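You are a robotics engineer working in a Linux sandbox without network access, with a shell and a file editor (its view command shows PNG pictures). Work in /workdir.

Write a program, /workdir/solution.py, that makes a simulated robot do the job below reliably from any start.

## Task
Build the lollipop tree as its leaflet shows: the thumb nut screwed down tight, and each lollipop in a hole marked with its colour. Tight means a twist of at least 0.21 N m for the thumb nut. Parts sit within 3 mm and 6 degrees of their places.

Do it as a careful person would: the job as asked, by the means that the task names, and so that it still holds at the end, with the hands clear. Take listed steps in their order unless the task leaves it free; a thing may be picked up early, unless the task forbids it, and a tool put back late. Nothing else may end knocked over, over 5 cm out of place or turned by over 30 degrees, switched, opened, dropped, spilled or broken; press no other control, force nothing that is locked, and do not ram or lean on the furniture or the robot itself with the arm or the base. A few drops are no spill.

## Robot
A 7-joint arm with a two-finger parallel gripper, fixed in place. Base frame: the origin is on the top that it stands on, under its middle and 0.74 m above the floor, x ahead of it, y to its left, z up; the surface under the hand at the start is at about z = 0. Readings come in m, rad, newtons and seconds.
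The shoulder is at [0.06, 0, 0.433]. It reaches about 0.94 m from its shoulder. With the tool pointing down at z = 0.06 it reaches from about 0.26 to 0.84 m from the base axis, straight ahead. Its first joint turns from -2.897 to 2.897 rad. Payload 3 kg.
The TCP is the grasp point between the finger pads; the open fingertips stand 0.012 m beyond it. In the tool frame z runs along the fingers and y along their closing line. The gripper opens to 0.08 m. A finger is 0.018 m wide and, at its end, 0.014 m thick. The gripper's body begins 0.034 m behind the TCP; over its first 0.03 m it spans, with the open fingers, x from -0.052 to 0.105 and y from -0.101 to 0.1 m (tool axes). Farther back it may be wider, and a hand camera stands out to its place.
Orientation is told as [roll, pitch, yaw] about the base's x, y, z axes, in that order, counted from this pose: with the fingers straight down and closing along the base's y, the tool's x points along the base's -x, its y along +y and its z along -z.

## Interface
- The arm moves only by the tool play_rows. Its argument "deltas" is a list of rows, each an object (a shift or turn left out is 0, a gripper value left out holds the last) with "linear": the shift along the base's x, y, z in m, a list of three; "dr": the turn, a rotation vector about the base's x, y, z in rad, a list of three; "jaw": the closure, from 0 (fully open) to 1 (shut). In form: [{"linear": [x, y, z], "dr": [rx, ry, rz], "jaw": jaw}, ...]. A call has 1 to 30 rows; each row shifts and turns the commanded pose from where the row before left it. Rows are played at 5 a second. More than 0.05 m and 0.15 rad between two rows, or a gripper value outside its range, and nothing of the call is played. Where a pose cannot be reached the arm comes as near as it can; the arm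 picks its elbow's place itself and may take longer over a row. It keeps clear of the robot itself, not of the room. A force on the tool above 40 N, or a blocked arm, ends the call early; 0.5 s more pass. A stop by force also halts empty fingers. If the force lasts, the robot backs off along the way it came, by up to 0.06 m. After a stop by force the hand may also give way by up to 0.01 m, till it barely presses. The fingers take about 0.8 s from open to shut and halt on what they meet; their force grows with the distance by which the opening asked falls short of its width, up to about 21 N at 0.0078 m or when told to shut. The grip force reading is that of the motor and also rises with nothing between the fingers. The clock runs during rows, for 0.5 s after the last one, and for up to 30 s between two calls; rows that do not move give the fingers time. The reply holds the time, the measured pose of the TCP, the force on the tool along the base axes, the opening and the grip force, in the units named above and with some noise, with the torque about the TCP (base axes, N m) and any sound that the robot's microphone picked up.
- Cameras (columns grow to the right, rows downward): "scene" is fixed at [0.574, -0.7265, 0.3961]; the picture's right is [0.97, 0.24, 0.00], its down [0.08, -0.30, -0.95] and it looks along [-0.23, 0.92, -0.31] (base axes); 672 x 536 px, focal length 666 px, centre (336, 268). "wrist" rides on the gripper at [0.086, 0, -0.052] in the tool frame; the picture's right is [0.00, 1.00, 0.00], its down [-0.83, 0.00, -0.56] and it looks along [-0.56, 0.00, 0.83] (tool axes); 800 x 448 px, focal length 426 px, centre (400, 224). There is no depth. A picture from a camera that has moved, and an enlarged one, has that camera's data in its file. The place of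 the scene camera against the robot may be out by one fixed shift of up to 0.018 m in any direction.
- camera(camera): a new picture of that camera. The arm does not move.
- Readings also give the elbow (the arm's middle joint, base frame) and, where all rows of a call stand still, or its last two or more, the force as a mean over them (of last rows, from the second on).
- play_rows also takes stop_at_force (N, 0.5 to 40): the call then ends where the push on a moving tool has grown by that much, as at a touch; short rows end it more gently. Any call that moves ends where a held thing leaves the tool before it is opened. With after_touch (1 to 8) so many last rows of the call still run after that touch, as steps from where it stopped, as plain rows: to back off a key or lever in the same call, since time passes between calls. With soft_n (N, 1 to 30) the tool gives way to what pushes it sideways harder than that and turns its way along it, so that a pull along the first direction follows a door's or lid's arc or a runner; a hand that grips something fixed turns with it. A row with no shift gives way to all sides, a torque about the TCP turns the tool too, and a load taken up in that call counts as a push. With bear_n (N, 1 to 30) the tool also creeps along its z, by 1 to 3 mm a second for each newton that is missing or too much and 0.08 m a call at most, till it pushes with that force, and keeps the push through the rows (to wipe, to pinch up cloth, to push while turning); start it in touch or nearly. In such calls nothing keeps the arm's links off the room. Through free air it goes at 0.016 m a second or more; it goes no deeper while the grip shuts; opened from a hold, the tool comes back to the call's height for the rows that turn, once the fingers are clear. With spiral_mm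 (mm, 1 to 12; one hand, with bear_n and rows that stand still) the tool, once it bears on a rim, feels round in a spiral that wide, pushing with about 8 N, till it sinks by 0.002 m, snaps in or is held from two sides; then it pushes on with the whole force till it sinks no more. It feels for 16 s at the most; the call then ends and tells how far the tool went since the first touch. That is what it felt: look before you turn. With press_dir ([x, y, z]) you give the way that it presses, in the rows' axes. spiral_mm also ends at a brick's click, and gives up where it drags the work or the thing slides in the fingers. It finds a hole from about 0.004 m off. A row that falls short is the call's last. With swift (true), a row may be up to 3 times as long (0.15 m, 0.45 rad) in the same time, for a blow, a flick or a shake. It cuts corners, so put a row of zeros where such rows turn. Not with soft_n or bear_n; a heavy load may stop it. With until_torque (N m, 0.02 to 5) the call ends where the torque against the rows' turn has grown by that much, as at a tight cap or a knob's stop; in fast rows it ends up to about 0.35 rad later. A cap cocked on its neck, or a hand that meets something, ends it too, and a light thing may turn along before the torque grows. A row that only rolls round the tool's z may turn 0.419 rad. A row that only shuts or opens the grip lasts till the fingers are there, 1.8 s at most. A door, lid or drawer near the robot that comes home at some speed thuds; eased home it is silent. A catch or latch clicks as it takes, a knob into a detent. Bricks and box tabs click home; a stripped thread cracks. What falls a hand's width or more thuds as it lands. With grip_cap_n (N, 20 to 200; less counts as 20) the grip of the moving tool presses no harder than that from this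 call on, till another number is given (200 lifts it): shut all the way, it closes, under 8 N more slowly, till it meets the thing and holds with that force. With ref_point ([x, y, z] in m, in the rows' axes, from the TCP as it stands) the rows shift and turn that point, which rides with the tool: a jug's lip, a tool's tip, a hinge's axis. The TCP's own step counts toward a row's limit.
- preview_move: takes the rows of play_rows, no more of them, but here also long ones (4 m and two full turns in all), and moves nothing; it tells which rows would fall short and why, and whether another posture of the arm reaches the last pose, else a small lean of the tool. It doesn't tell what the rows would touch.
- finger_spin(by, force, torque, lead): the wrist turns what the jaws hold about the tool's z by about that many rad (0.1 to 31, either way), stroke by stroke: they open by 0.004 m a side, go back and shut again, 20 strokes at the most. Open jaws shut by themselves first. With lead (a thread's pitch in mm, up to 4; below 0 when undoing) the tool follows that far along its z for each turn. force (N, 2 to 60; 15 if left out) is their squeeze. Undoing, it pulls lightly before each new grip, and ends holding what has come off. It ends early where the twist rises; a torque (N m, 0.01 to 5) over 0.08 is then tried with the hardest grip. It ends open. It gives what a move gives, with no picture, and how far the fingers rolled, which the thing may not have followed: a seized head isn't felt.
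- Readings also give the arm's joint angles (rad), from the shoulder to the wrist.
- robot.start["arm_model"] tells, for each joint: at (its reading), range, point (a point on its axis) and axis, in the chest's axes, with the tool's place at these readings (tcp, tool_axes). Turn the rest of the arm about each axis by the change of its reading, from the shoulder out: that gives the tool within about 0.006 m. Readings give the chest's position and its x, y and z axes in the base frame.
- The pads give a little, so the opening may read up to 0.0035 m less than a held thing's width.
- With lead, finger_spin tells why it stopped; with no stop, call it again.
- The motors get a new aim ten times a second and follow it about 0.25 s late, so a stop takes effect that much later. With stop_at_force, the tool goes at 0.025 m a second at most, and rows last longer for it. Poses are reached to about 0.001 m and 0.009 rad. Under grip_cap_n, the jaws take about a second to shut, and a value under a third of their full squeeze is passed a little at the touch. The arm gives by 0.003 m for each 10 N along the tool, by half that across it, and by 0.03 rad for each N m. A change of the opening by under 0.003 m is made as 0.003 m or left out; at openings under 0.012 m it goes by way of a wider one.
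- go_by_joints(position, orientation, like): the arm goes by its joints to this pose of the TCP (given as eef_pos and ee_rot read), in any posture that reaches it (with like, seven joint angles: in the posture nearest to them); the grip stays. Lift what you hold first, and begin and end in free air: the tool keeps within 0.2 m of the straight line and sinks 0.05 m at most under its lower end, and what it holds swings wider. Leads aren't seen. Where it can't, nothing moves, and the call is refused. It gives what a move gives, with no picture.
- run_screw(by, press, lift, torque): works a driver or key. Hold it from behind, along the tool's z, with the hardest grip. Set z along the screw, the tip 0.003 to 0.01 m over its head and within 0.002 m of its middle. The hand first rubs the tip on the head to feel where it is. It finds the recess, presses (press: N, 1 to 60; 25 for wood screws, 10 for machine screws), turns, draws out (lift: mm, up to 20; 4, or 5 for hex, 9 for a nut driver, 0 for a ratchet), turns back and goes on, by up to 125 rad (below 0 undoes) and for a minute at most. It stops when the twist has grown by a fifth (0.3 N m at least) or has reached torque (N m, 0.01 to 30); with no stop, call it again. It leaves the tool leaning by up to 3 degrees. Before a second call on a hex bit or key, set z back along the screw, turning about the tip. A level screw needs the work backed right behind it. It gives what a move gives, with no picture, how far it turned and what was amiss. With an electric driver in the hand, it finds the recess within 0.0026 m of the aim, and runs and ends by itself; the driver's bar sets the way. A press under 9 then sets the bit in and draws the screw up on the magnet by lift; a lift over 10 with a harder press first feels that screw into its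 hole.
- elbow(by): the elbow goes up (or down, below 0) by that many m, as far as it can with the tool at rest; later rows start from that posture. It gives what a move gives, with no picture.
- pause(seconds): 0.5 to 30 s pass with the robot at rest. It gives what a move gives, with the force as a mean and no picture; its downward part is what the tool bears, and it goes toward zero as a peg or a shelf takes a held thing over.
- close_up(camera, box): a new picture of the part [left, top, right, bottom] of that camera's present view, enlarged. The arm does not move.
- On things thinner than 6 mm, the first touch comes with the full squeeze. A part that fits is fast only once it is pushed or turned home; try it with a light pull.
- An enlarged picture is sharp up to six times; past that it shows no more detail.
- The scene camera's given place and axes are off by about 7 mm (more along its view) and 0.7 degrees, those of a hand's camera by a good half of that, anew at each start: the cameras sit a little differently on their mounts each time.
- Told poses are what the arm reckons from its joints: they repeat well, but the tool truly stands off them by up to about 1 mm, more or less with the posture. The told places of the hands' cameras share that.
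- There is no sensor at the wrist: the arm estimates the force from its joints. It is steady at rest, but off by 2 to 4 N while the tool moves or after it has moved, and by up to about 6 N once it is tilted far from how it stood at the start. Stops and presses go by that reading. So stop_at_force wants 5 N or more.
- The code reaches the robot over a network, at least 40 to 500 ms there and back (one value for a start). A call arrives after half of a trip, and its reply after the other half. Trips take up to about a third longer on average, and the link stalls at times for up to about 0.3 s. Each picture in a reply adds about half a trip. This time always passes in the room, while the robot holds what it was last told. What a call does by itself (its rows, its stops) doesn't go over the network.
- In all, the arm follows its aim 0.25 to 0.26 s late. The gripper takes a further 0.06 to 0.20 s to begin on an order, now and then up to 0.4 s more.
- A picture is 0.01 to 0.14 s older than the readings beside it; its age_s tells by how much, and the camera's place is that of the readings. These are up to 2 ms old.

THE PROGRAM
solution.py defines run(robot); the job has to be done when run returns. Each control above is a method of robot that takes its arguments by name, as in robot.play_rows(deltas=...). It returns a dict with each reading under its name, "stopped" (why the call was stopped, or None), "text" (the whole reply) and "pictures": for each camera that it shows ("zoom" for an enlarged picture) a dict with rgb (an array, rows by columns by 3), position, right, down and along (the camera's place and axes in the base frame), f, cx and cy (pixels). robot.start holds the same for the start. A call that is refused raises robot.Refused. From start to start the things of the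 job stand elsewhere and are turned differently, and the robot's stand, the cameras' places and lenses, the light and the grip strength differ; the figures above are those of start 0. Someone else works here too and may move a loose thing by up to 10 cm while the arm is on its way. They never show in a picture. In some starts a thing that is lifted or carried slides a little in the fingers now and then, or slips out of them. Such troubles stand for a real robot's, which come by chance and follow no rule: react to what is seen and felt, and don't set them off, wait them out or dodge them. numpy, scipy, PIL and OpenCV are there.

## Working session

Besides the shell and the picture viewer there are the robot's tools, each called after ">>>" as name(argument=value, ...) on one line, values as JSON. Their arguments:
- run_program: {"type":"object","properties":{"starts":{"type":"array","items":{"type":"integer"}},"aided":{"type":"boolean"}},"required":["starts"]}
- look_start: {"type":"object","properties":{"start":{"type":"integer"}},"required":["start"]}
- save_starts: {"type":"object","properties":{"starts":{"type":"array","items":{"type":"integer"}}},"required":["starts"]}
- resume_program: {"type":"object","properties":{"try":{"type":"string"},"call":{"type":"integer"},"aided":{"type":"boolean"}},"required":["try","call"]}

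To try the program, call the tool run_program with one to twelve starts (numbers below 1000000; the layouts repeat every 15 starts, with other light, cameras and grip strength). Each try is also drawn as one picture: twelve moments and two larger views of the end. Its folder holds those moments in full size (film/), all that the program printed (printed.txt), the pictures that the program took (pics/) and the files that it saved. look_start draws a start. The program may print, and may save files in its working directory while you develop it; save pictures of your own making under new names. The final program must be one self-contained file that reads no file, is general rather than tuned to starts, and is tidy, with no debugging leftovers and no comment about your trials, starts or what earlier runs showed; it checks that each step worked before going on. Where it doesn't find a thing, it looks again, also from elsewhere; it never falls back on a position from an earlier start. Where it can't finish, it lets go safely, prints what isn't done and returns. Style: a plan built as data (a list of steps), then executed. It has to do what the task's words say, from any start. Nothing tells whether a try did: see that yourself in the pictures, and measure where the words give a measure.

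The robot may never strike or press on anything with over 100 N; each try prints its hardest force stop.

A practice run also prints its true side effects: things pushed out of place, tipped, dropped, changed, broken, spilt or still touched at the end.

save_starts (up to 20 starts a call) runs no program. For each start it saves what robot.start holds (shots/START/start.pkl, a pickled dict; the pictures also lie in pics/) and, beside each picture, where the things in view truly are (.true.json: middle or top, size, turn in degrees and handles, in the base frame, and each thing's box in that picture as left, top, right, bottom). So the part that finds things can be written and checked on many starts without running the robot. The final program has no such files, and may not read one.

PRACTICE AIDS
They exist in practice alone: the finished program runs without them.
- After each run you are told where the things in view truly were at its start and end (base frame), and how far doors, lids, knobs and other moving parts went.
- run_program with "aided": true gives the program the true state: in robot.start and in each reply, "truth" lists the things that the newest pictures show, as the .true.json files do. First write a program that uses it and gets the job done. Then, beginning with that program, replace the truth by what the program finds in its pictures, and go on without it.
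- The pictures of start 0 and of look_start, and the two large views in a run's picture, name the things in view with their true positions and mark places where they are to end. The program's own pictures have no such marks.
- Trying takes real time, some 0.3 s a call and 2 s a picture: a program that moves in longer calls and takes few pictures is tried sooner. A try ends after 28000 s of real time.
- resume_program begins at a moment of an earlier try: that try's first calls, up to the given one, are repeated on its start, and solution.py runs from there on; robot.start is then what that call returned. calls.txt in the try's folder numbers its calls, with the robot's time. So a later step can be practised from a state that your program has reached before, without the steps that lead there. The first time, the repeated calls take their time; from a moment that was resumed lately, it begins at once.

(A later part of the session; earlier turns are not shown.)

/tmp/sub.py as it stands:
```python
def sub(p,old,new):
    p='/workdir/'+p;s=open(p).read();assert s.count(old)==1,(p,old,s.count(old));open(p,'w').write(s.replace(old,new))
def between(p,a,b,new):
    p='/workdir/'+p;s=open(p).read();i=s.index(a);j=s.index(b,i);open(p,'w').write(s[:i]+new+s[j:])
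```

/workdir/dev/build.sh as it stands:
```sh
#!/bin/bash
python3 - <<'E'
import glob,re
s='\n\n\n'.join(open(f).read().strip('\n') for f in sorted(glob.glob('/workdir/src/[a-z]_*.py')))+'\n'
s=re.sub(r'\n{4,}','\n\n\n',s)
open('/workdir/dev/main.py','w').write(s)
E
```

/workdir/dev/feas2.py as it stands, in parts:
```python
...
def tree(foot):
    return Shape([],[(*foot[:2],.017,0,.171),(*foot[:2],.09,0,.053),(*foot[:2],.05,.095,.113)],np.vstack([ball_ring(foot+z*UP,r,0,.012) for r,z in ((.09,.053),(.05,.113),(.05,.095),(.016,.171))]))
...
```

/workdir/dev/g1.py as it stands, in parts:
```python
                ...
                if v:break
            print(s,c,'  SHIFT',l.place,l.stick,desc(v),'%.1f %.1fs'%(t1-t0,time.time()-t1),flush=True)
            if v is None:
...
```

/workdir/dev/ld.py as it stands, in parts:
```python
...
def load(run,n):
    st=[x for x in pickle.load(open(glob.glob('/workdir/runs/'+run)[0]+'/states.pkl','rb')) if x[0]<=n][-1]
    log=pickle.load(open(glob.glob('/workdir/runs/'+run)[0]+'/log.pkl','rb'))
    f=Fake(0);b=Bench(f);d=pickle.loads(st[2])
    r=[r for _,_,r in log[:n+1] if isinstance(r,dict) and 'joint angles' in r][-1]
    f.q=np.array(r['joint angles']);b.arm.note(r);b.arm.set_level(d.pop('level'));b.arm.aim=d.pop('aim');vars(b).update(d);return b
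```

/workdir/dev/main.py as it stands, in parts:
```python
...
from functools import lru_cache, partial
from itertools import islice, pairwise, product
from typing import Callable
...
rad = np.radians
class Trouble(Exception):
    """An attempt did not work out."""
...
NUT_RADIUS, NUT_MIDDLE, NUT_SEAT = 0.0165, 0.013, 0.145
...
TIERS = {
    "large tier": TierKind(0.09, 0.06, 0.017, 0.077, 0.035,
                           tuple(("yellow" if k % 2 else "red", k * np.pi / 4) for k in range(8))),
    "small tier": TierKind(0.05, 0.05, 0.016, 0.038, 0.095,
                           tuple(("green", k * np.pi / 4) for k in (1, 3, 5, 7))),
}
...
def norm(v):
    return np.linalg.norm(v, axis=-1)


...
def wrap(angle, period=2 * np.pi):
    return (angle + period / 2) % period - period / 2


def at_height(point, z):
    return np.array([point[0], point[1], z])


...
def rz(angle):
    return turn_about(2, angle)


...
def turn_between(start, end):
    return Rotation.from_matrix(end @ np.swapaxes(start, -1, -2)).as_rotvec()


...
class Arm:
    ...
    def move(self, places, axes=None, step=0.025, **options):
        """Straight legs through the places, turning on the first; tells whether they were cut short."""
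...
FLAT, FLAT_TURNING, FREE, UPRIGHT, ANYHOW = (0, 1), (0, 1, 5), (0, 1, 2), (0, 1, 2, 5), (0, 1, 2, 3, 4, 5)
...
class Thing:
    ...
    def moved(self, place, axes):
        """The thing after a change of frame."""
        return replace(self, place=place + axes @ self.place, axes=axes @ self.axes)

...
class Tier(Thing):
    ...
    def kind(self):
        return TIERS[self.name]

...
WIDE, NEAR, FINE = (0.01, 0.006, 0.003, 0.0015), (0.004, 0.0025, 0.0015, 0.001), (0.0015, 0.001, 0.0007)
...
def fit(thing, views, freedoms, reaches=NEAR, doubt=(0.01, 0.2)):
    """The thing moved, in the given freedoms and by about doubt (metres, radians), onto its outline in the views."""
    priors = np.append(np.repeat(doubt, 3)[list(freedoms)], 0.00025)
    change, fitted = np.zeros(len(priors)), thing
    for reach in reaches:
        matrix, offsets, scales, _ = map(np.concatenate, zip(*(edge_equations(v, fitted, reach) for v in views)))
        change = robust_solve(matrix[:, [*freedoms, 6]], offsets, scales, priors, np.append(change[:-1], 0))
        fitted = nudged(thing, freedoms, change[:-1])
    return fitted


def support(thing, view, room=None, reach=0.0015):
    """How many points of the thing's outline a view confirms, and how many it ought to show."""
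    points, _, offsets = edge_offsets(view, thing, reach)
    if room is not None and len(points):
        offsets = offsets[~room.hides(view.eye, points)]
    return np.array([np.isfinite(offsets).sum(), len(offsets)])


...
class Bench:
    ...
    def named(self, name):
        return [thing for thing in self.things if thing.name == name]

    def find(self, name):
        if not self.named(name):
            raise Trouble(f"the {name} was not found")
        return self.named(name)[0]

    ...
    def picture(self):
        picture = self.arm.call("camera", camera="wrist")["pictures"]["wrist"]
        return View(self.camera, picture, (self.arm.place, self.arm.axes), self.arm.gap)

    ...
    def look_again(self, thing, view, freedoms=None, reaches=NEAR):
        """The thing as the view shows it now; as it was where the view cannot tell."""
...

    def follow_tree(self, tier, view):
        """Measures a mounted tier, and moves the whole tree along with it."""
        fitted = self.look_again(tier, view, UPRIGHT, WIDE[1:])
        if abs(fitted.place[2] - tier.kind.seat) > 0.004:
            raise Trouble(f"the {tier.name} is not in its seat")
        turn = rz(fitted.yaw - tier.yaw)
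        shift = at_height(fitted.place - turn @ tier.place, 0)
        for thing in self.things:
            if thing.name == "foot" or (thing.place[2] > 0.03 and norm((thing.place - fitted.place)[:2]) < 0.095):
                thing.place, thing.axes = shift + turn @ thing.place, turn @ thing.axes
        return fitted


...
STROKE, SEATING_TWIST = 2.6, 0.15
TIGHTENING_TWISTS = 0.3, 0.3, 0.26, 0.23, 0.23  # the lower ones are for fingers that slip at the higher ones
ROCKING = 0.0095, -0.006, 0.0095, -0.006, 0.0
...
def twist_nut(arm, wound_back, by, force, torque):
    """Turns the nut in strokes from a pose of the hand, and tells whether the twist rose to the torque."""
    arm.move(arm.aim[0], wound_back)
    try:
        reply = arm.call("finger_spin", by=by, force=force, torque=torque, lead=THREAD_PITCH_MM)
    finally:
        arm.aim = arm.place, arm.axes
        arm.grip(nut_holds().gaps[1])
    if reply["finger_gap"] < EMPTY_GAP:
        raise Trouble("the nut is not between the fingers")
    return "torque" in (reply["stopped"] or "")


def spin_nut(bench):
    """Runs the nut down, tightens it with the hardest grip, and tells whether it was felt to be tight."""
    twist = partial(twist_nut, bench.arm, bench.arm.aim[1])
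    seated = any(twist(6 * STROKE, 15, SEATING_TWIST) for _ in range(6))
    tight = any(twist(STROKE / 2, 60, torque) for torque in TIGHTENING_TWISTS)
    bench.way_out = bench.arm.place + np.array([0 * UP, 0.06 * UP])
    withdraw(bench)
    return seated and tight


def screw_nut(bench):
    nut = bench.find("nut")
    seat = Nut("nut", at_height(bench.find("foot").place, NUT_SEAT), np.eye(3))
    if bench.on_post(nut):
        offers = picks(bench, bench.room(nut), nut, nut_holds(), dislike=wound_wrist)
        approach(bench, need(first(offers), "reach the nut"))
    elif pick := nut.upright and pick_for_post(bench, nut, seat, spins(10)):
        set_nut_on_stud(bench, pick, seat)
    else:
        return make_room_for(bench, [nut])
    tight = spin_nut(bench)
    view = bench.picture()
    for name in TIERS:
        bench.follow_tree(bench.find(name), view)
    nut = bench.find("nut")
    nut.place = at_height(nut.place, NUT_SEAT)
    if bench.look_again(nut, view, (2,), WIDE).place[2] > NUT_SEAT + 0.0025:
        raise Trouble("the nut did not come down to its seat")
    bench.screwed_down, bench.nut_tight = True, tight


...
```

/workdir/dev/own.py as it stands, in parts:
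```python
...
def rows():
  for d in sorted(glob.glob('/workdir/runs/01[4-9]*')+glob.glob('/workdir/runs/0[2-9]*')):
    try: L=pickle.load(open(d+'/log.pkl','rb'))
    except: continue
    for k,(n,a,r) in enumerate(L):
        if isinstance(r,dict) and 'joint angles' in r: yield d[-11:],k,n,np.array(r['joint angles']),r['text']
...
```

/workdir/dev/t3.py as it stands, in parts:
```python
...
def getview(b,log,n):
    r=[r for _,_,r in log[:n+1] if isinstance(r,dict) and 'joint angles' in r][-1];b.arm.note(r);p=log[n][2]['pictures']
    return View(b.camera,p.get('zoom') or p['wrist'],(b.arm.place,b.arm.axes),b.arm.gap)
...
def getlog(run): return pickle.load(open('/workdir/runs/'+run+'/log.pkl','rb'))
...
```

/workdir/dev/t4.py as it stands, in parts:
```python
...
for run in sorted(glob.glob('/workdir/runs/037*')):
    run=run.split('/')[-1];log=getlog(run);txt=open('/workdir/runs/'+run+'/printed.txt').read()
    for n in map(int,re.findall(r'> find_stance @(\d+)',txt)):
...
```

```bash
cd /workdir/dev; cat > j4.py <<'EOF'
import pickle,sys,glob,re,numpy as np
sys.path.insert(0,'/workdir/dev')
import main as M
np.set_printoptions(precision=2,suppress=True,linewidth=200)
for f in sorted(glob.glob('/workdir/runs/0[2-9]*/log.pkl')):
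    if int(f.split('/')[3][:3])<int(sys.argv[1]): continue
    log=pickle.load(open(f,'rb'))
    q=np.array(log[0][2]['joint angles']);rows=[]
    for i,(n,k,r) in enumerate(log[:800]):
        if n=='finger_spin' and isinstance(r,dict):
            rows.append((i,q,np.array(r['joint angles']),re.search(r'rolled: (\S+)',r['text']).group(1),re.search(r'strokes: (\S+)',r['text']).group(1),(r['stopped'] or '')[:9],r['eef_pos'][2]))
        if isinstance(r,dict) and 'joint angles' in r: q=np.array(r['joint angles'])
    if rows:
        print(f.split('/')[3],rows[0][0],rows[0][1],'drift %.2f'%max(np.abs(r[2]-rows[0][1])[:6].max() for r in rows),' '.join('%s/%s%s(%.1f,z%.0f)'%(r[3][:4],r[4],{'the twist':'T','the force':'F!','':''}.get(r[5],r[5]),r[2][6],r[6]*1e3) for r in rows[:7]))
EOF
python3 j4.py 20
```

```text
021_start30 170 [ 0.46  0.11  0.15  2.85 -0.09  0.18 -1.98] drift 0.65 15.6/6(0.7,z169) 15.6/6(0.8,z166) 11.5/6T(-1.0,z163) 0.01/2T(-1.3,z161)
021_start32 152 [-1.29  0.15  0.37  2.79 -0.26  0.22 -1.45] drift 1.13 15.6/6(1.1,z166) 15.6/6(1.0,z162) 6.49/5T(0.8,z161) 0.03/2T(-1.5,z161)
021_start33 171 [-0.67  0.2   0.23  2.68 -0.18  0.27 -2.44] drift 0.69 15.6/6(0.3,z166) 15.6/6(0.3,z164) 7.36/4T(0.9,z162) 0.03/2T(-2.0,z162)
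021_start39 198 [-1.23  0.18  0.41  2.75 -0.31  0.24 -1.29] drift 1.14 15.6/6(1.2,z166) 15.6/6(1.2,z163) 7.22/5T(-0.5,z161) 0.03/2T(-1.5,z161)
024_start46 172 [-1.17  0.17  0.16  2.74 -0.12  0.24 -1.76] drift 0.87 15.6/6(0.8,z166) 15.6/6(0.8,z162) 6.66/4T(0.4,z161) 0.03/2T(-1.6,z160)
024_start49 221 [-0.17  0.04 -0.02  2.93  0.02  0.16 -1.78] drift 0.05 3.57/2the grip (-1.4,z171) 0.0/0the jaws (-1.8,z171) 0.0/0the jaws (-1.8,z170) 0.0/0the jaws (-1.8,z170) 0.0/0the jaws (-1.8,z170) 0.0/0the jaws (-1.8,z170) 0.0/0the jaws (-1.8,z170)
024_start50 108 [-0.19  0.18  0.17  2.73 -0.12  0.24 -1.65] drift 0.63 15.6/6(1.1,z166) 15.6/6(1.1,z163) 6.23/4T(0.5,z161) 0.01/2T(-1.6,z160)
024_start51 155 [-1.18  0.26  0.25  2.59 -0.21  0.31 -1.61] drift 0.90 15.6/6(1.0,z167) 15.6/6(0.9,z164) 6.23/4T(0.5,z162) 0.03/2T(-1.5,z162)
024_start52 160 [-0.1   0.2   0.28  2.69 -0.2   0.26 -1.56] drift 0.73 15.6/6(1.1,z166) 15.6/6(1.1,z163) 6.49/4T(0.7,z162) 0.03/2T(-1.5,z162)
024_start53 199 [-0.35  0.17  0.23  2.74 -0.17  0.23 -1.7 ] drift 0.76 15.6/6(1.0,z166) 15.6/6(0.9,z162) 6.23/4T(0.4,z160) 0.01/2T(-1.6,z160)
026_start49 229 [-0.27  0.06  0.07  2.93 -0.03  0.15 -1.73] drift 0.58 15.6/6(1.2,z166) 15.6/6(1.2,z162) 6.65/4T(0.6,z161) 0.01/2T(-1.6,z160)
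026_start55 211 [-0.04  0.15  0.07  2.77 -0.05  0.23 -1.67] drift 0.63 15.6/6(1.1,z166) 15.6/6(1.1,z163) 6.47/4T(0.6,z161) 0.01/2T(-1.4,z160)
026_start56 187 [-1.16  0.1   0.26  2.86 -0.14  0.18 -2.15] drift 0.95 15.6/6(0.4,z166) 15.6/6(0.5,z163) 6.30/4T(0.0,z162) 0.01/1F!(-2.2,z162) 0.01/2T(-2.2,z161)
026_start57 286 [-0.72  0.13  0.07  2.79 -0.06  0.21 -1.81] drift 0.68 15.6/6(0.9,z169) 15.6/6(0.9,z165) 6.21/4T(0.5,z163) 0.01/2T(-1.6,z163)
026_start58 192 [-0.09  0.16  0.11  2.75 -0.06  0.23 -1.68] drift 0.59 15.6/6(1.1,z166) 15.6/6(1.1,z162) 6.49/4T(0.5,z161) 0.22/2T(-1.3,z161)
026_start59 128 [-0.07  0.21  0.27  2.69 -0.2   0.26 -1.71] drift 0.72 15.6/6(0.9,z164) 15.6/6(0.9,z161) 6.21/4T(0.4,z159) 0.19/2T(-1.4,z158)
039_start62 164 [-1.3   0.15  0.37  2.79 -0.24  0.21 -1.56] drift 1.14 15.6/6(0.9,z165) 15.6/6(0.9,z161) 6.66/4T(0.4,z160) 0.03/2T(-1.5,z159)
039_start63 201 [-0.7   0.21  0.26  2.68 -0.19  0.27 -1.66] drift 0.84 15.6/6(0.9,z166) 15.6/6(0.9,z162) 6.42/4T(0.5,z160) 0.03/2T(-1.5,z160)
039_start65 147 [-0.01  0.17  0.02  2.73  0.    0.24 -1.74] drift 0.59 15.6/6(1.1,z166) 15.6/6(1.0,z162) 6.65/4T(0.6,z160) 0.01/2T(-1.5,z160)
039_start67 157 [-0.11  0.2   0.28  2.69 -0.22  0.26 -1.53] drift 0.77 15.6/6(1.1,z166) 15.6/6(1.1,z163) 6.47/4T(0.6,z161) 0.19/2T(-1.3,z161)
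039_start68 140 [-0.23  0.1   0.12  2.87 -0.07  0.18 -1.77] drift 0.77 15.6/6(0.9,z168) 15.6/6(1.0,z166) 6.65/4T(0.5,z165) 0.01/2T(-1.7,z165)
039_start70 288 [-0.29  0.25  0.32  2.61 -0.26  0.3  -1.66] drift 0.79 15.6/6(0.9,z166) 15.6/6(1.0,z163) 6.21/4T(0.5,z162) 0.01/2T(-1.6,z161)
039_start71 182 [-1.03  0.23  0.11  2.62 -0.09  0.29 -1.88] drift 0.74 15.6/6(0.8,z166) 15.6/6(0.7,z164) 7.74/5T(-0.4,z161) 0.01/2T(-1.7,z161)
040_start76 186 [-1.26  0.17  0.24  2.74 -0.2   0.24 -1.7 ] drift 0.97 15.6/6(0.9,z168) 15.6/6(0.9,z166) 6.66/4T(0.5,z165) 0.01/2T(-1.7,z166)
040_start79 187 [-0.13  0.06 -0.06  2.92  0.    0.15 -2.09] drift 2.74 3.94/2F!(2.1,z168) 15.3/6(1.9,z162) 15.3/6(1.9,z159) 1.99/3T(0.6,z159) 0.71/3T(0.7,z159) 0.01/2T(1.3,z160) 1.29/3(1.8,z160)
040_start81 168 [-1.21  0.21  0.27  2.67 -0.2   0.28 -1.62] drift 1.01 15.6/6(1.0,z170) 15.6/6(0.9,z168) 6.23/4T(0.4,z167) 0.03/2T(-1.6,z166)
040_start83 169 [-0.23  0.1   0.12  2.87 -0.06  0.18 -1.79] drift 0.71 15.6/6(0.9,z166) 15.6/6(0.9,z163) 6.21/4T(0.4,z162) 0.03/2T(-1.6,z162)
040_start84 289 [-1.11  0.21  0.29  2.68 -0.23  0.27 -1.65] drift 0.92 15.6/6(0.9,z166) 15.6/6(0.9,z162) 6.21/4T(0.4,z159) 0.19/2T(-1.5,z159)
040_start87 254 [-0.72  0.14  0.07  2.8  -0.06  0.21 -1.81] drift 0.67 15.6/6(0.9,z165) 15.6/6(0.9,z161) 6.21/4T(0.3,z159) 0.19/2T(-1.4,z158)
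```

```bash
cd /workdir/dev; python3 - <<'EOF'
from sub import *
between('src/g_bench.py','    def follow_tree(self, tier, view):','        return fitted\n' ,'XXX') if False else None
s=open('/workdir/src/g_bench.py').read()
i=s.index('    def follow_tree(self, tier, view):')
s=s[:i]+'''    def move_tree(self, tier, moved):
        """Moves the whole tree along with one of its tiers."""
        turn = rz(moved.yaw - tier.yaw)
        offset = at_height(moved.place - turn @ tier.place, 0)
        above = [thing for thing in self.things if thing.place[2] > 0.03 and norm((thing.place - tier.place)[:2]) < 0.095]
        for thing in self.named("foot") + above:
            thing.place, thing.axes = offset + turn @ thing.place, turn @ thing.axes

    def follow_tree(self, tier, view):
        """Measures a mounted tier, and with it the whole tree."""
        fitted = self.look_again(tier, view, UPRIGHT, WIDE[1:])
        if abs(fitted.place[2] - tier.kind.seat) > 0.004:
            raise Trouble(f"the {tier.name} is not in its seat")
        self.move_tree(tier, fitted)
        return fitted
'''
open('/workdir/src/g_bench.py','w').write(s)
sub('src/g_bench.py','''        above = [thing for thing in self.things if thing.place[2] > 0.03 and norm((thing.place - tier.place)[:2]) < 0.095]
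        for thing in self.named("foot") + above:''','''        near = [thing for thing in self.things if norm((thing.place - tier.place)[:2]) < 0.095]
        for thing in self.named("foot") + [thing for thing in near if thing.place[2] > 0.03]:''')
sub('src/j_steps.py','''    arm.move(arm.aim[0], wound_back)
    try:''','''    wound = (turn_between(arm.aim[1], wound_back)[2] + 0.8) % (2 * np.pi) - 0.8
    for axes in (rz(-wound / 2) @ wound_back, wound_back):
        arm.move(arm.aim[0], axes)
    try:''')
sub('src/j_steps.py','''def screw_nut(bench):
''','''def check_nut_seated(bench):
    """Finds the tree under the hand, which may have turned with the nut, and measures the nut's height."""
    view, tier, nut = bench.picture(), bench.find("large tier"), bench.find("nut")
    guesses = [Tier(tier.name, at_height(bench.arm.place, tier.kind.seat), rz(tier.yaw - turn))
               for turn in rad(np.arange(0, 90, 3))]
    bench.move_tree(tier, max(guesses, key=lambda guess: support(guess, view, reach=0.004)[0]))
    for name in TIERS:
        bench.follow_tree(bench.find(name), view)
    nut.place = at_height(nut.place, NUT_SEAT)
    if bench.look_again(nut, view, (2,), WIDE).place[2] > NUT_SEAT + 0.0025:
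        raise Trouble("the nut did not come down to its seat")


def screw_nut(bench):
''')
between('src/j_steps.py','''    tight = spin_nut(bench)
    view = bench.picture()''','    bench.screwed_down, bench.nut_tight','''    tight = spin_nut(bench)
    check_nut_seated(bench)
''')
EOF
./build.sh; python3 lint.py | grep -v patches; awk 'length>120' main.py; cat ld.py t3.py; cat off.py
```

```text
unused tops ['run']
dups []
shadow move ['shift']
shadow shifted ['shift']
undefined []
import sys; sys.path.insert(0,'/workdir/dev')
from fake import *
import trace_ as T, glob
def load(run,n):
    st=[x for x in pickle.load(open(glob.glob('/workdir/runs/'+run)[0]+'/states.pkl','rb')) if x[0]<=n][-1]
    log=pickle.load(open(glob.glob('/workdir/runs/'+run)[0]+'/log.pkl','rb'))
    f=Fake(0);b=Bench(f);d=pickle.loads(st[2])
    r=[r for _,_,r in log[:n+1] if isinstance(r,dict) and 'joint angles' in r][-1]
    f.q=np.array(r['joint angles']);b.arm.note(r);b.arm.set_level(d.pop('level'));b.arm.aim=d.pop('aim');vars(b).update(d);return b
from ld import *
from off import sheet
def getview(b,log,n):
    r=[r for _,_,r in log[:n+1] if isinstance(r,dict) and 'joint angles' in r][-1];b.arm.note(r);p=log[n][2]['pictures']
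    return View(b.camera,p.get('zoom') or p['wrist'],(b.arm.place,b.arm.axes),b.arm.gap)
def draw(v,*things):
    im=v.rgb[:,:,::-1].copy()
    for t,c in zip(things,((0,255,0),(255,255,0),(255,0,255))):
        for _,pts,_ in t.outlines(v):
            for p in v.project(pts): cv2.circle(im,tuple(int(x) for x in p),1,c,-1)
    return im
def getlog(run): return pickle.load(open('/workdir/runs/'+run+'/log.pkl','rb'))
if __name__=='__main__':
    run='037_start44';log=getlog(run);b=load(run,104);v=getview(b,log,104);l=first(b.in_blocks());w=l.taken_as(WholeLollipop)
    f=fit(w,[v],FREE,NEAR,(.004,.06));print(T.show(l),T.show(f),support(f,v,b.room(l)+STAND))
    ims=[draw(v,w,f)]
    run='037_start29';log=getlog(run);b=load(run,160);l=first(b.in_blocks())
    ns=[n for n in range(145,161) if log[n][0]=='close_up'];vs=[getview(b,log,n) for n in ns]
    f=fit(fit(l.pointing(-UP),vs,FREE).taken_as(WholeLollipop),vs,ANYHOW,NEAR,(.002,.06));print(T.show(f))
    ims+=[draw(v,l.taken_as(WholeLollipop),f) for v in vs]
    sheet(ims,2)
import sys; sys.path.insert(0,'/workdir/dev')
from main import *
import pickle,glob,time
np.set_printoptions(precision=4,suppress=True,linewidth=200)
def load_views(run,cam=None):
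    L=pickle.load(open(glob.glob(f'/workdir/runs/{run}')[0]+'/log.pkl','rb'));V=[];P=[]
    for i,e in enumerate(L):
        n,k,r=e[:3]
        if not isinstance(r,dict):continue
        if 'eef_pos' in r: st=r
        elif len(e)>3: st=e[3]
        for c,p in (r.get('pictures') or {}).items():
            if c=='wrist' or (c=='zoom' and k.get('camera')=='wrist'):
                hand=np.array(st['eef_pos']),Rotation.from_euler('xyz',st['ee_rot']).as_matrix()@DOWN
                cam=cam or Camera(p,*hand)
                v=View(cam,p,hand,st['finger_gap']);v.kind=c;v.truth=r.get('truth');v.n=i;v.q=np.array(st['joint angles']);V.append(v);P.append(p)
    cam.balance_on(V[1:6])
    return cam,V
def draw(v,pts,col=(255,0,255),im=None,r=1):
    im=v.rgb[:,:,::-1].copy() if im is None else im
    for p in v.project(np.reshape(pts,(-1,3))):
        if abs(p).max()<5000: cv2.circle(im,(int(p[0]*16-8),int(p[1]*16-8)),r*16,col,-1,cv2.LINE_AA,4)
    return im
def sheet(ims,cols,out='/workdir/dev/t.png',scale=1):
    ims=[cv2.resize(i,None,fx=scale,fy=scale,interpolation=cv2.INTER_AREA) for i in ims]
    ims+= [ims[0]*0]*(-len(ims)%cols)
    cv2.imwrite(out,np.vstack([np.hstack(ims[i:i+cols]) for i in range(0,len(ims),cols)]))
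def survey(s): return load_views(f'01[12]_start{s}')
def truths(V):
    T={}
    for v in V:
        for t in v.truth or []: T[(t['name'],tuple(t['centre']))]=t
    return list(T.values())
```

```bash
cd /workdir/dev; export OMP_NUM_THREADS=1 OPENBLAS_NUM_THREADS=1; cat > j5.py <<'EOF'
from t3 import *
import re,main as M
for d in sorted(glob.glob('/workdir/runs/039*')+glob.glob('/workdir/runs/040*')):
    txt=open(d+'/printed.txt').read();run=d.split('/')[-1]
    ns=[int(x) for x in re.findall(r'< spin_nut.*\n   # (\d+) camera',txt)]
    if not ns: continue
    log=getlog(run)
    for n in ns:
      for extra in (0,-0.5):
        b=load(run,n-1);v=getview(b,log,n);b.picture=lambda:v
        nut=b.find('nut');nut.place=at_height(b.find('foot').place,NUT_SEAT);nut.axes=np.eye(3)
        t=b.find('large tier');b.move_tree(t,replace(t,axes=rz(extra)@t.axes));y0=t.yaw
        try: check_nut_seated(b);r='ok'
        except Trouble as e: r=str(e)
        print(run,n,r,t.place,'%.1f %.1f'%(np.degrees(wrap(t.yaw-y0+extra,np.pi/2)),np.degrees(wrap(b.find('small tier').yaw-t.yaw,np.pi/2))),end=' | ')
      print()
EOF
python3 j5.py
```

```text
039_start62 178 ok [ 0.3035 -0.2833  0.035 ] 0.0 0.0 | 039_start62 178 ok [ 0.3035 -0.2833  0.035 ] 0.0 0.0 | 
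039_start63 215 ok [ 0.4366 -0.1609  0.035 ] -0.2 0.0 | 039_start63 215 ok [ 0.4366 -0.1609  0.035 ] -0.2 0.0 | 
039_start65 161 ok [0.4545 0.0046 0.035 ] 0.0 0.1 | 039_start65 161 ok [0.4549 0.0038 0.035 ] 0.1 0.1 | 
039_start67 171 ok [0.4545 0.0901 0.035 ] 0.1 0.0 | 039_start67 171 ok [0.4545 0.0902 0.035 ] 0.1 0.0 | 
039_start68 154 ok [ 0.408  -0.0313  0.035 ] -0.4 0.0 | 039_start68 154 ok [ 0.408  -0.0313  0.035 ] -0.4 0.0 | 
039_start70 302 ok [0.4888 0.032  0.035 ] 0.3 0.0 | 039_start70 302 ok [0.4888 0.032  0.035 ] 0.3 0.0 | 
039_start71 196 ok [ 0.3284 -0.3341  0.035 ] -0.3 0.0 | 039_start71 196 ok [ 0.3284 -0.3342  0.035 ] -0.3 0.0 | 
040_start76 200 ok [ 0.28   -0.3235  0.035 ] -0.1 0.0 | 040_start76 200 ok [ 0.28   -0.3235  0.035 ] -0.1 0.0 | 
040_start79 202 ok [ 0.3789 -0.0611  0.035 ] -11.5 0.0 | 040_start79 202 ok [ 0.3789 -0.0611  0.035 ] -11.6 0.0 | 
040_start79 237 ok [ 0.3769 -0.0639  0.035 ] -21.7 -0.0 | 040_start79 237 ok [ 0.3774 -0.0638  0.035 ] -21.7 -0.0 | 
040_start79 266 ok [ 0.3757 -0.0635  0.035 ] -7.9 -0.0 | 040_start79 266 ok [ 0.3762 -0.0635  0.035 ] -7.9 -0.0 | 
040_start79 295 ok [ 0.3753 -0.063   0.035 ] -1.2 -0.1 | 040_start79 295 ok [ 0.376  -0.0632  0.035 ] -1.3 -0.1 | 
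040_start81 182 ok [ 0.3183 -0.3213  0.035 ] 0.0 0.0 | 040_start81 182 ok [ 0.3183 -0.3213  0.035 ] 0.1 0.0 | 
040_start83 183 ok [ 0.4072 -0.03    0.035 ] 0.5 0.0 | 040_start83 183 ok [ 0.4072 -0.03    0.035 ] 0.5 0.0 | 
040_start84 303 ok [ 0.3533 -0.285   0.035 ] -0.3 0.0 | 040_start84 303 ok [ 0.3533 -0.285   0.035 ] -0.3 0.0 | 
040_start87 268 ok [ 0.3599 -0.2218  0.035 ] -0.0 0.0 | 040_start87 268 ok [ 0.3598 -0.2219  0.035 ] -0.1 0.0 | 
```

```bash
cd /workdir/dev; cat exp_nut.py; grep -l "finger_spin" ../runs/00*/printed.txt ../runs/01*/printed.txt ../runs/020*/printed.txt 2>/dev/null; grep -h "finger_spin" ../runs/00*/printed.txt ../runs/01*/printed.txt | cut -c1-260 | head -70
```

```text
import numpy as np
def run(robot):
    def pic():
        r=robot.camera(camera='wrist');T={t['name']:t for t in r['truth']}
        return ' '.join('%s %s z%s'%(k[-4:],T[k]['yaw'],T[k]['centre'][2]) for k in ('thumb nut','large tier') if k in T)
    print(pic())
    for k,tq in enumerate((0.08,0.15,0.2,0.25,0.3,0.3,0.35,0.4,0.5)):
        r=robot.finger_spin(by=15.6 if k==0 else 0.7,force=15,torque=tq,lead=1.25)
        print(tq,r['text'].split('fingers rolled')[-1].replace('\n',' | ')[:45],r['joint angles'][6],pic())
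../runs/006_start8/printed.txt
../runs/014_start8/printed.txt
../runs/016_start16/printed.txt
../runs/016_start20/printed.txt
../runs/016_start24/printed.txt
   # 58 finger_spin {'by': 31, 'lead': 1.25, 'torque': 0.3, 'force': 15} clock: 124.3 | eef_pos: [0.4079, -0.0306, 0.1657] | ee_rot: [-0.002, -0.005, -2.626] | ft_force: [0.8, -0.6, -0.9] | mean force: [0.9, -0.53, -0.79] | moment: [0.02, 0.02, -0.06] | finger
   # 60 finger_spin {'by': 31, 'lead': 1.25, 'torque': 0.3, 'force': 15} clock: 187.8 | eef_pos: [0.408, -0.0305, 0.1633] | ee_rot: [-0.01, -0.012, -2.632] | ft_force: [-1.1, 0.6, -0.6] | mean force: [-0.37, 0.71, -1.14] | moment: [-0.18, -0.16, -0.1] | finger
   # 62 finger_spin {'by': 31, 'lead': 1.25, 'torque': 0.3, 'force': 15} clock: 223.8 | eef_pos: [0.4081, -0.0305, 0.1627] | ee_rot: [0.005, 0.014, 0.68] | ft_force: [1.0, -0.4, -1.3] | mean force: [1.14, -0.18, -1.01] | moment: [0.04, 0.06, -0.1] | finger_gap
   # 140 finger_spin {'by': 31, 'force': 15, 'torque': 0.3, 'lead': 1.25} t322 [ 0.4078 -0.0308  0.1687] F [-0.3  0.4  0.4] g 0.0474 fingers rolled: 17.802 | strokes: 7
   # 141 finger_spin {'by': 31, 'force': 15, 'torque': 0.3, 'lead': 1.25} t387 [ 0.4079 -0.0309  0.1661] F [ 0.4  2.2 -0.6] g 0.0474 fingers rolled: 15.708 | strokes: 6
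   # 142 finger_spin {'by': 31, 'force': 15, 'torque': 0.3, 'lead': 1.25} t433 [ 0.4083 -0.0308  0.1659] F [-0.9 -0.1  0. ] g 0.0474 fingers rolled: 6.353 | strokes: 5 | stopped: the twist at the wrist rose to the torque asked for
   # 169 finger_spin {'by': 31, 'force': 15, 'torque': 0.3, 'lead': 1.25} t392 [ 0.2643 -0.3364  0.1644] F [ 0.5  0.  -0.3] g 0.0479 fingers rolled: 17.279 | strokes: 7
   # 170 finger_spin {'by': 31, 'force': 15, 'torque': 0.3, 'lead': 1.25} t454 [ 0.2643 -0.3364  0.1614] F [ 0.3  0.7 -0.4] g 0.0473 fingers rolled: 15.708 | strokes: 6
   # 171 finger_spin {'by': 31, 'force': 15, 'torque': 0.3, 'lead': 1.25} t490 [ 0.2641 -0.3369  0.1602] F [ 0.3  1.2 -1.4] g 0.0473 fingers rolled: 4.992 | strokes: 4 | stopped: the twist at the wrist rose to the torque asked for
   # 124 finger_spin {'by': 31, 'force': 15, 'torque': 0.3, 'lead': 1.25} t297 [0.455  0.0041 0.1641] F [ 0.  -0.3 -1.8] g 0.0473 fingers rolled: 17.104 | strokes: 6
   # 125 finger_spin {'by': 31, 'force': 15, 'torque': 0.3, 'lead': 1.25} t362 [0.4556 0.0047 0.1597] F [0.3 0.1 0. ] g 0.0473 fingers rolled: 15.882 | strokes: 6
   # 126 finger_spin {'by': 31, 'force': 15, 'torque': 0.3, 'lead': 1.25} t400 [0.4544 0.0045 0.1581] F [-0.6 -0.2  0.4] g 0.0473 fingers rolled: 4.817 | strokes: 4 | stopped: the twist at the wrist rose to the torque asked for
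   # 116 finger_spin {'by': 31, 'force': 15, 'torque': 0.3, 'lead': 1.25} t241 [ 0.2989 -0.2179  0.1689] F [-0.2  0.1 -8.7] g 0.0307 stopped: the force on the tool passed its limit at 40 N (the readings are from after the stop); the commanded pose is now the m
   # 156 finger_spin {'by': 31, 'force': 15, 'torque': 0.3, 'lead': 1.25} t380 [ 0.3133 -0.0738  0.1672] F [ 0.7 -0.6 -1.1] g 0.0479 fingers rolled: 17.453 | strokes: 7
   # 157 finger_spin {'by': 31, 'force': 15, 'torque': 0.3, 'lead': 1.25} t445 [ 0.3127 -0.0737  0.1661] F [ 0.7  0.9 -0.6] g 0.0473 fingers rolled: 15.708 | strokes: 6
   # 158 finger_spin {'by': 31, 'force': 15, 'torque': 0.3, 'lead': 1.25} t492 [ 0.3136 -0.0737  0.1652] F [0.7 1.6 0.1] g 0.0473 fingers rolled: 4.538 | strokes: 5 | stopped: the twist at the wrist rose to the torque asked for
```

```bash
cd /workdir/runs; for f in $(grep -l "^0.35 " */printed.txt); do echo $f; cat $f | cut -c1-200; done
```

```text
022_start30/printed.txt
      {'name': 'lollipop tree foot', 'centre': [0.347, 0.208, 0.079], 'yaw': 12.0, 'tilt': 0, 'foot_top_z': [0.0, 0.158]}
      {'name': 'large tier', 'centre': [0.347, 0.208, 0.065], 'yaw': 12.0, 'tilt': 0, 'foot_top_z': [0.035, 0.095]}
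      {'name': 'small tier', 'centre': [0.347, 0.208, 0.12], 'yaw': -168.0, 'tilt': 0, 'foot_top_z': [0.095, 0.145]}
      {'name': 'thumb nut', 'centre': [0.347, 0.208, 0.16], 'yaw': -35.0, 'tilt': 0, 'foot_top_z': [0.147, 0.173]}
0.08 : 1, the hardest at 40 N | fingers rolled: 11.065 | strokes: 6 | stopped: the twist at the wrist rose to the torque asked for [-0.08, -0.14, 0.03] [0.0, -0.007, 0.815] -0.347
      {'name': 'lollipop tree foot', 'centre': [0.347, 0.207, 0.079], 'yaw': 12.0, 'tilt': 0, 'foot_top_z': [0.0, 0.158]}
      {'name': 'large tier', 'centre': [0.347, 0.208, 0.065], 'yaw': 12.0, 'tilt': 0, 'foot_top_z': [0.035, 0.095]}
      {'name': 'small tier', 'centre': [0.347, 0.208, 0.12], 'yaw': -168.0, 'tilt': 0, 'foot_top_z': [0.095, 0.145]}
      {'name': 'thumb nut', 'centre': [0.347, 0.207, 0.158], 'yaw': 31.0, 'tilt': 0, 'foot_top_z': [0.145, 0.17]}
0.12 : 1, the hardest at 40 N | fingers rolled: 0.017 | strokes: 2 | stopped: the twist at the wrist rose to the torque asked for [-0.18, 0.05, 0.07] [0.0, -0.007, 0.803] -0.335
      {'name': 'lollipop tree foot', 'centre': [0.347, 0.207, 0.079], 'yaw': 12.0, 'tilt': 0, 'foot_top_z': [0.0, 0.158]}
      {'name': 'large tier', 'centre': [0.347, 0.208, 0.065], 'yaw': 12.0, 'tilt': 0, 'foot_top_z': [0.035, 0.095]}
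      {'name': 'small tier', 'centre': [0.347, 0.208, 0.12], 'yaw': -168.0, 'tilt': 0, 'foot_top_z': [0.095, 0.145]}
      {'name': 'thumb nut', 'centre': [0.347, 0.207, 0.158], 'yaw': 30.0, 'tilt': 0, 'foot_top_z': [0.145, 0.17]}
0.16 : 1, the hardest at 40 N | fingers rolled: 0.017 | strokes: 2 | stopped: the twist at the wrist rose to the torque asked for [0.04, -0.02, 0.03] [0.002, -0.007, 0.693] -0.234
      {'name': 'lollipop tree foot', 'centre': [0.347, 0.207, 0.079], 'yaw': 12.0, 'tilt': 0, 'foot_top_z': [0.0, 0.158]}
      {'name': 'large tier', 'centre': [0.347, 0.208, 0.065], 'yaw': 12.0, 'tilt': 0, 'foot_top_z': [0.035, 0.095]}
      {'name': 'small tier', 'centre': [0.347, 0.208, 0.12], 'yaw': -168.0, 'tilt': 0, 'foot_top_z': [0.095, 0.145]}
      {'name': 'thumb nut', 'centre': [0.347, 0.207, 0.158], 'yaw': 24.0, 'tilt': 0, 'foot_top_z': [0.145, 0.17]}
0.2 : 1, the hardest at 40 N | fingers rolled: 0.017 | strokes: 2 | stopped: the twist at the wrist rose to the torque asked for [-0.02, 0.21, 0.04] [0.002, -0.009, 0.637] -0.178
      {'name': 'lollipop tree foot', 'centre': [0.347, 0.207, 0.079], 'yaw': 12.0, 'tilt': 0, 'foot_top_z': [0.0, 0.158]}
      {'name': 'large tier', 'centre': [0.347, 0.208, 0.065], 'yaw': 12.0, 'tilt': 0, 'foot_top_z': [0.035, 0.095]}
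      {'name': 'small tier', 'centre': [0.347, 0.208, 0.12], 'yaw': -168.0, 'tilt': 0, 'foot_top_z': [0.095, 0.145]}
      {'name': 'thumb nut', 'centre': [0.347, 0.207, 0.158], 'yaw': 21.0, 'tilt': 0, 'foot_top_z': [0.145, 0.17]}
0.25 : 1, the hardest at 40 N | fingers rolled: 0.017 | strokes: 2 | stopped: the twist at the wrist rose to the torque asked for [0.13, -0.01, 0.14] [0.0, -0.009, 0.52] -0.065
      {'name': 'lollipop tree foot', 'centre': [0.347, 0.207, 0.079], 'yaw': 12.0, 'tilt': 0, 'foot_top_z': [0.0, 0.158]}
      {'name': 'large tier', 'centre': [0.347, 0.208, 0.065], 'yaw': 12.0, 'tilt': 0, 'foot_top_z': [0.035, 0.095]}
      {'name': 'small tier', 'centre': [0.347, 0.208, 0.12], 'yaw': -168.0, 'tilt': 0, 'foot_top_z': [0.095, 0.145]}
      {'name': 'thumb nut', 'centre': [0.347, 0.207, 0.158], 'yaw': 15.0, 'tilt': 0, 'foot_top_z': [0.145, 0.17]}
0.3 : 1, the hardest at 40 N | fingers rolled: 0.017 | strokes: 2 | stopped: the twist at the wrist rose to the torque asked for [0.11, -0.05, 0.01] [-0.002, -0.01, 0.487] -0.024
      {'name': 'lollipop tree foot', 'centre': [0.347, 0.207, 0.079], 'yaw': 12.0, 'tilt': 0, 'foot_top_z': [0.0, 0.158]}
      {'name': 'large tier', 'centre': [0.347, 0.208, 0.065], 'yaw': 11.0, 'tilt': 0, 'foot_top_z': [0.035, 0.095]}
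      {'name': 'small tier', 'centre': [0.347, 0.208, 0.12], 'yaw': -169.0, 'tilt': 0, 'foot_top_z': [0.095, 0.145]}
      {'name': 'thumb nut', 'centre': [0.347, 0.207, 0.158], 'yaw': 14.0, 'tilt': 0, 'foot_top_z': [0.145, 0.17]}
0.3 : 1, the hardest at 40 N | fingers rolled: 0.017 | strokes: 2 | stopped: the twist at the wrist rose to the torque asked for [0.25, 0.22, -0.01] [-0.002, -0.007, 0.379] 0.082
      {'name': 'lollipop tree foot', 'centre': [0.347, 0.207, 0.079], 'yaw': 12.0, 'tilt': 0, 'foot_top_z': [0.0, 0.158]}
      {'name': 'large tier', 'centre': [0.347, 0.208, 0.065], 'yaw': 11.0, 'tilt': 0, 'foot_top_z': [0.035, 0.095]}
      {'name': 'small tier', 'centre': [0.346, 0.208, 0.12], 'yaw': -169.0, 'tilt': 0, 'foot_top_z': [0.095, 0.145]}
      {'name': 'thumb nut', 'centre': [0.347, 0.207, 0.158], 'yaw': 8.0, 'tilt': 0, 'foot_top_z': [0.145, 0.17]}
0.35 : 1, the hardest at 40 N | fingers rolled: 0.017 | strokes: 2 | stopped: the twist at the wrist rose to the torque asked for [0.36, -0.02, -0.02] [0.0, -0.003, 0.356] 0.099
      {'name': 'lollipop tree foot', 'centre': [0.346, 0.207, 0.079], 'yaw': 12.0, 'tilt': 0, 'foot_top_z': [0.0, 0.158]}
      {'name': 'large tier', 'centre': [0.346, 0.207, 0.065], 'yaw': 12.0, 'tilt': 0, 'foot_top_z': [0.035, 0.095]}
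      {'name': 'small tier', 'centre': [0.346, 0.207, 0.12], 'yaw': -168.0, 'tilt': 0, 'foot_top_z': [0.095, 0.145]}
      {'name': 'thumb nut', 'centre': [0.346, 0.207, 0.158], 'yaw': 6.0, 'tilt': 0, 'foot_top_z': [0.145, 0.17]}
0.4 : 1, the hardest at 40 N | fingers rolled: 0.977 | strokes: 2 [-0.07, 0.23, 0.14] [0.0, -0.002, -0.625] 1.131
      {'name': 'lollipop tree foot', 'centre': [0.346, 0.207, 0.079], 'yaw': 7.0, 'tilt': 0, 'foot_top_z': [0.0, 0.158]}
      {'name': 'large tier', 'centre': [0.346, 0.207, 0.065], 'yaw': 7.0, 'tilt': 0, 'foot_top_z': [0.035, 0.095]}
      {'name': 'small tier', 'centre': [0.345, 0.207, 0.12], 'yaw': -173.0, 'tilt': 0, 'foot_top_z': [0.095, 0.145]}
      {'name': 'thumb nut', 'centre': [0.346, 0.207, 0.158], 'yaw': -1.0, 'tilt': 0, 'foot_top_z': [0.145, 0.17]}
0.5 : 1, the hardest at 40 N | fingers rolled: 0.995 | strokes: 1 [0.16, 0.21, 0.07] [0.0, 0.002, -1.632] 2.061
      {'name': 'lollipop tree foot', 'centre': [0.346, 0.207, 0.079], 'yaw': 6.0, 'tilt': 0, 'foot_top_z': [0.0, 0.158]}
      {'name': 'large tier', 'centre': [0.346, 0.207, 0.065], 'yaw': 6.0, 'tilt': 0, 'foot_top_z': [0.035, 0.095]}
      {'name': 'small tier', 'centre': [0.346, 0.207, 0.12], 'yaw': -174.0, 'tilt': 0, 'foot_top_z': [0.095, 0.145]}
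      {'name': 'thumb nut', 'centre': [0.346, 0.207, 0.158], 'yaw': -3.0, 'tilt': 0, 'foot_top_z': [0.145, 0.17]}
023_start8/printed.txt
 nut -77.0 z0.159 tier -49.0 z0.065
0.08 : 5.76 | strokes: 8 | stopped: the twist at t 1.299  nut -83.0 z0.158 tier -49.0 z0.065
0.15 : 0.157 | strokes: 2 | stopped: the twist at  1.491  nut -97.0 z0.158 tier -49.0 z0.065
0.2 : 0.017 | strokes: 2 | stopped: the twist at  1.494  nut -98.0 z0.158 tier -49.0 z0.065
0.25 : 0.017 | strokes: 2 | stopped: the twist at  1.531  nut -99.0 z0.158 tier -49.0 z0.065
0.3 : 0.698 | strokes: 1 2.093  nut -101.0 z0.158 tier -50.0 z0.065
0.3 : 0.698 | strokes: 1 1.838  nut -101.0 z0.158 tier -50.0 z0.065
0.35 : 0.698 | strokes: 1 1.801  nut -102.0 z0.158 tier -50.0 z0.065
0.4 : 0.698 | strokes: 2 1.597  nut -102.0 z0.158 tier -50.0 z0.065
0.5 : 0.698 | strokes: 1 2.08  nut -103.0 z0.158 tier -50.0 z0.065
```

```bash
cd /workdir/dev; python3 - <<'EOF'
from sub import *
sub('src/j_steps.py',"TIGHTENING_TWISTS = 0.3, 0.3, 0.26, 0.23, 0.23  # the lower ones are for fingers that slip at the higher ones",
"TIGHTENING_TWISTS = 0.3, 0.3, 0.3, 0.26, 0.26, 0.23, 0.23  # the lower ones are for when something slips at the higher")
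sub('src/j_steps.py','''    """Runs the nut down, tightens it with the hardest grip, and tells whether it was felt to be tight."""''','''    """Runs the nut down, tightens it with the hardest grip, and tells whether it was twice felt to be tight."""''')
sub('src/j_steps.py','''    tight = any(twist(STROKE / 2, 60, torque) for torque in TIGHTENING_TWISTS)
''','''    tight = 2 in accumulate(int(twist(STROKE / 2, 60, torque)) for torque in TIGHTENING_TWISTS)
''')
sub('src/a_head.py','import islice, pairwise','import accumulate, islice, pairwise')
EOF
./build.sh; python3 lint.py | grep -v patches; awk 'length>120' main.py; rm -f ../runs/0[01]*/log.pkl.bak
```

```text
unused tops ['run']
dups []
shadow move ['shift']
shadow shifted ['shift']
undefined []
```

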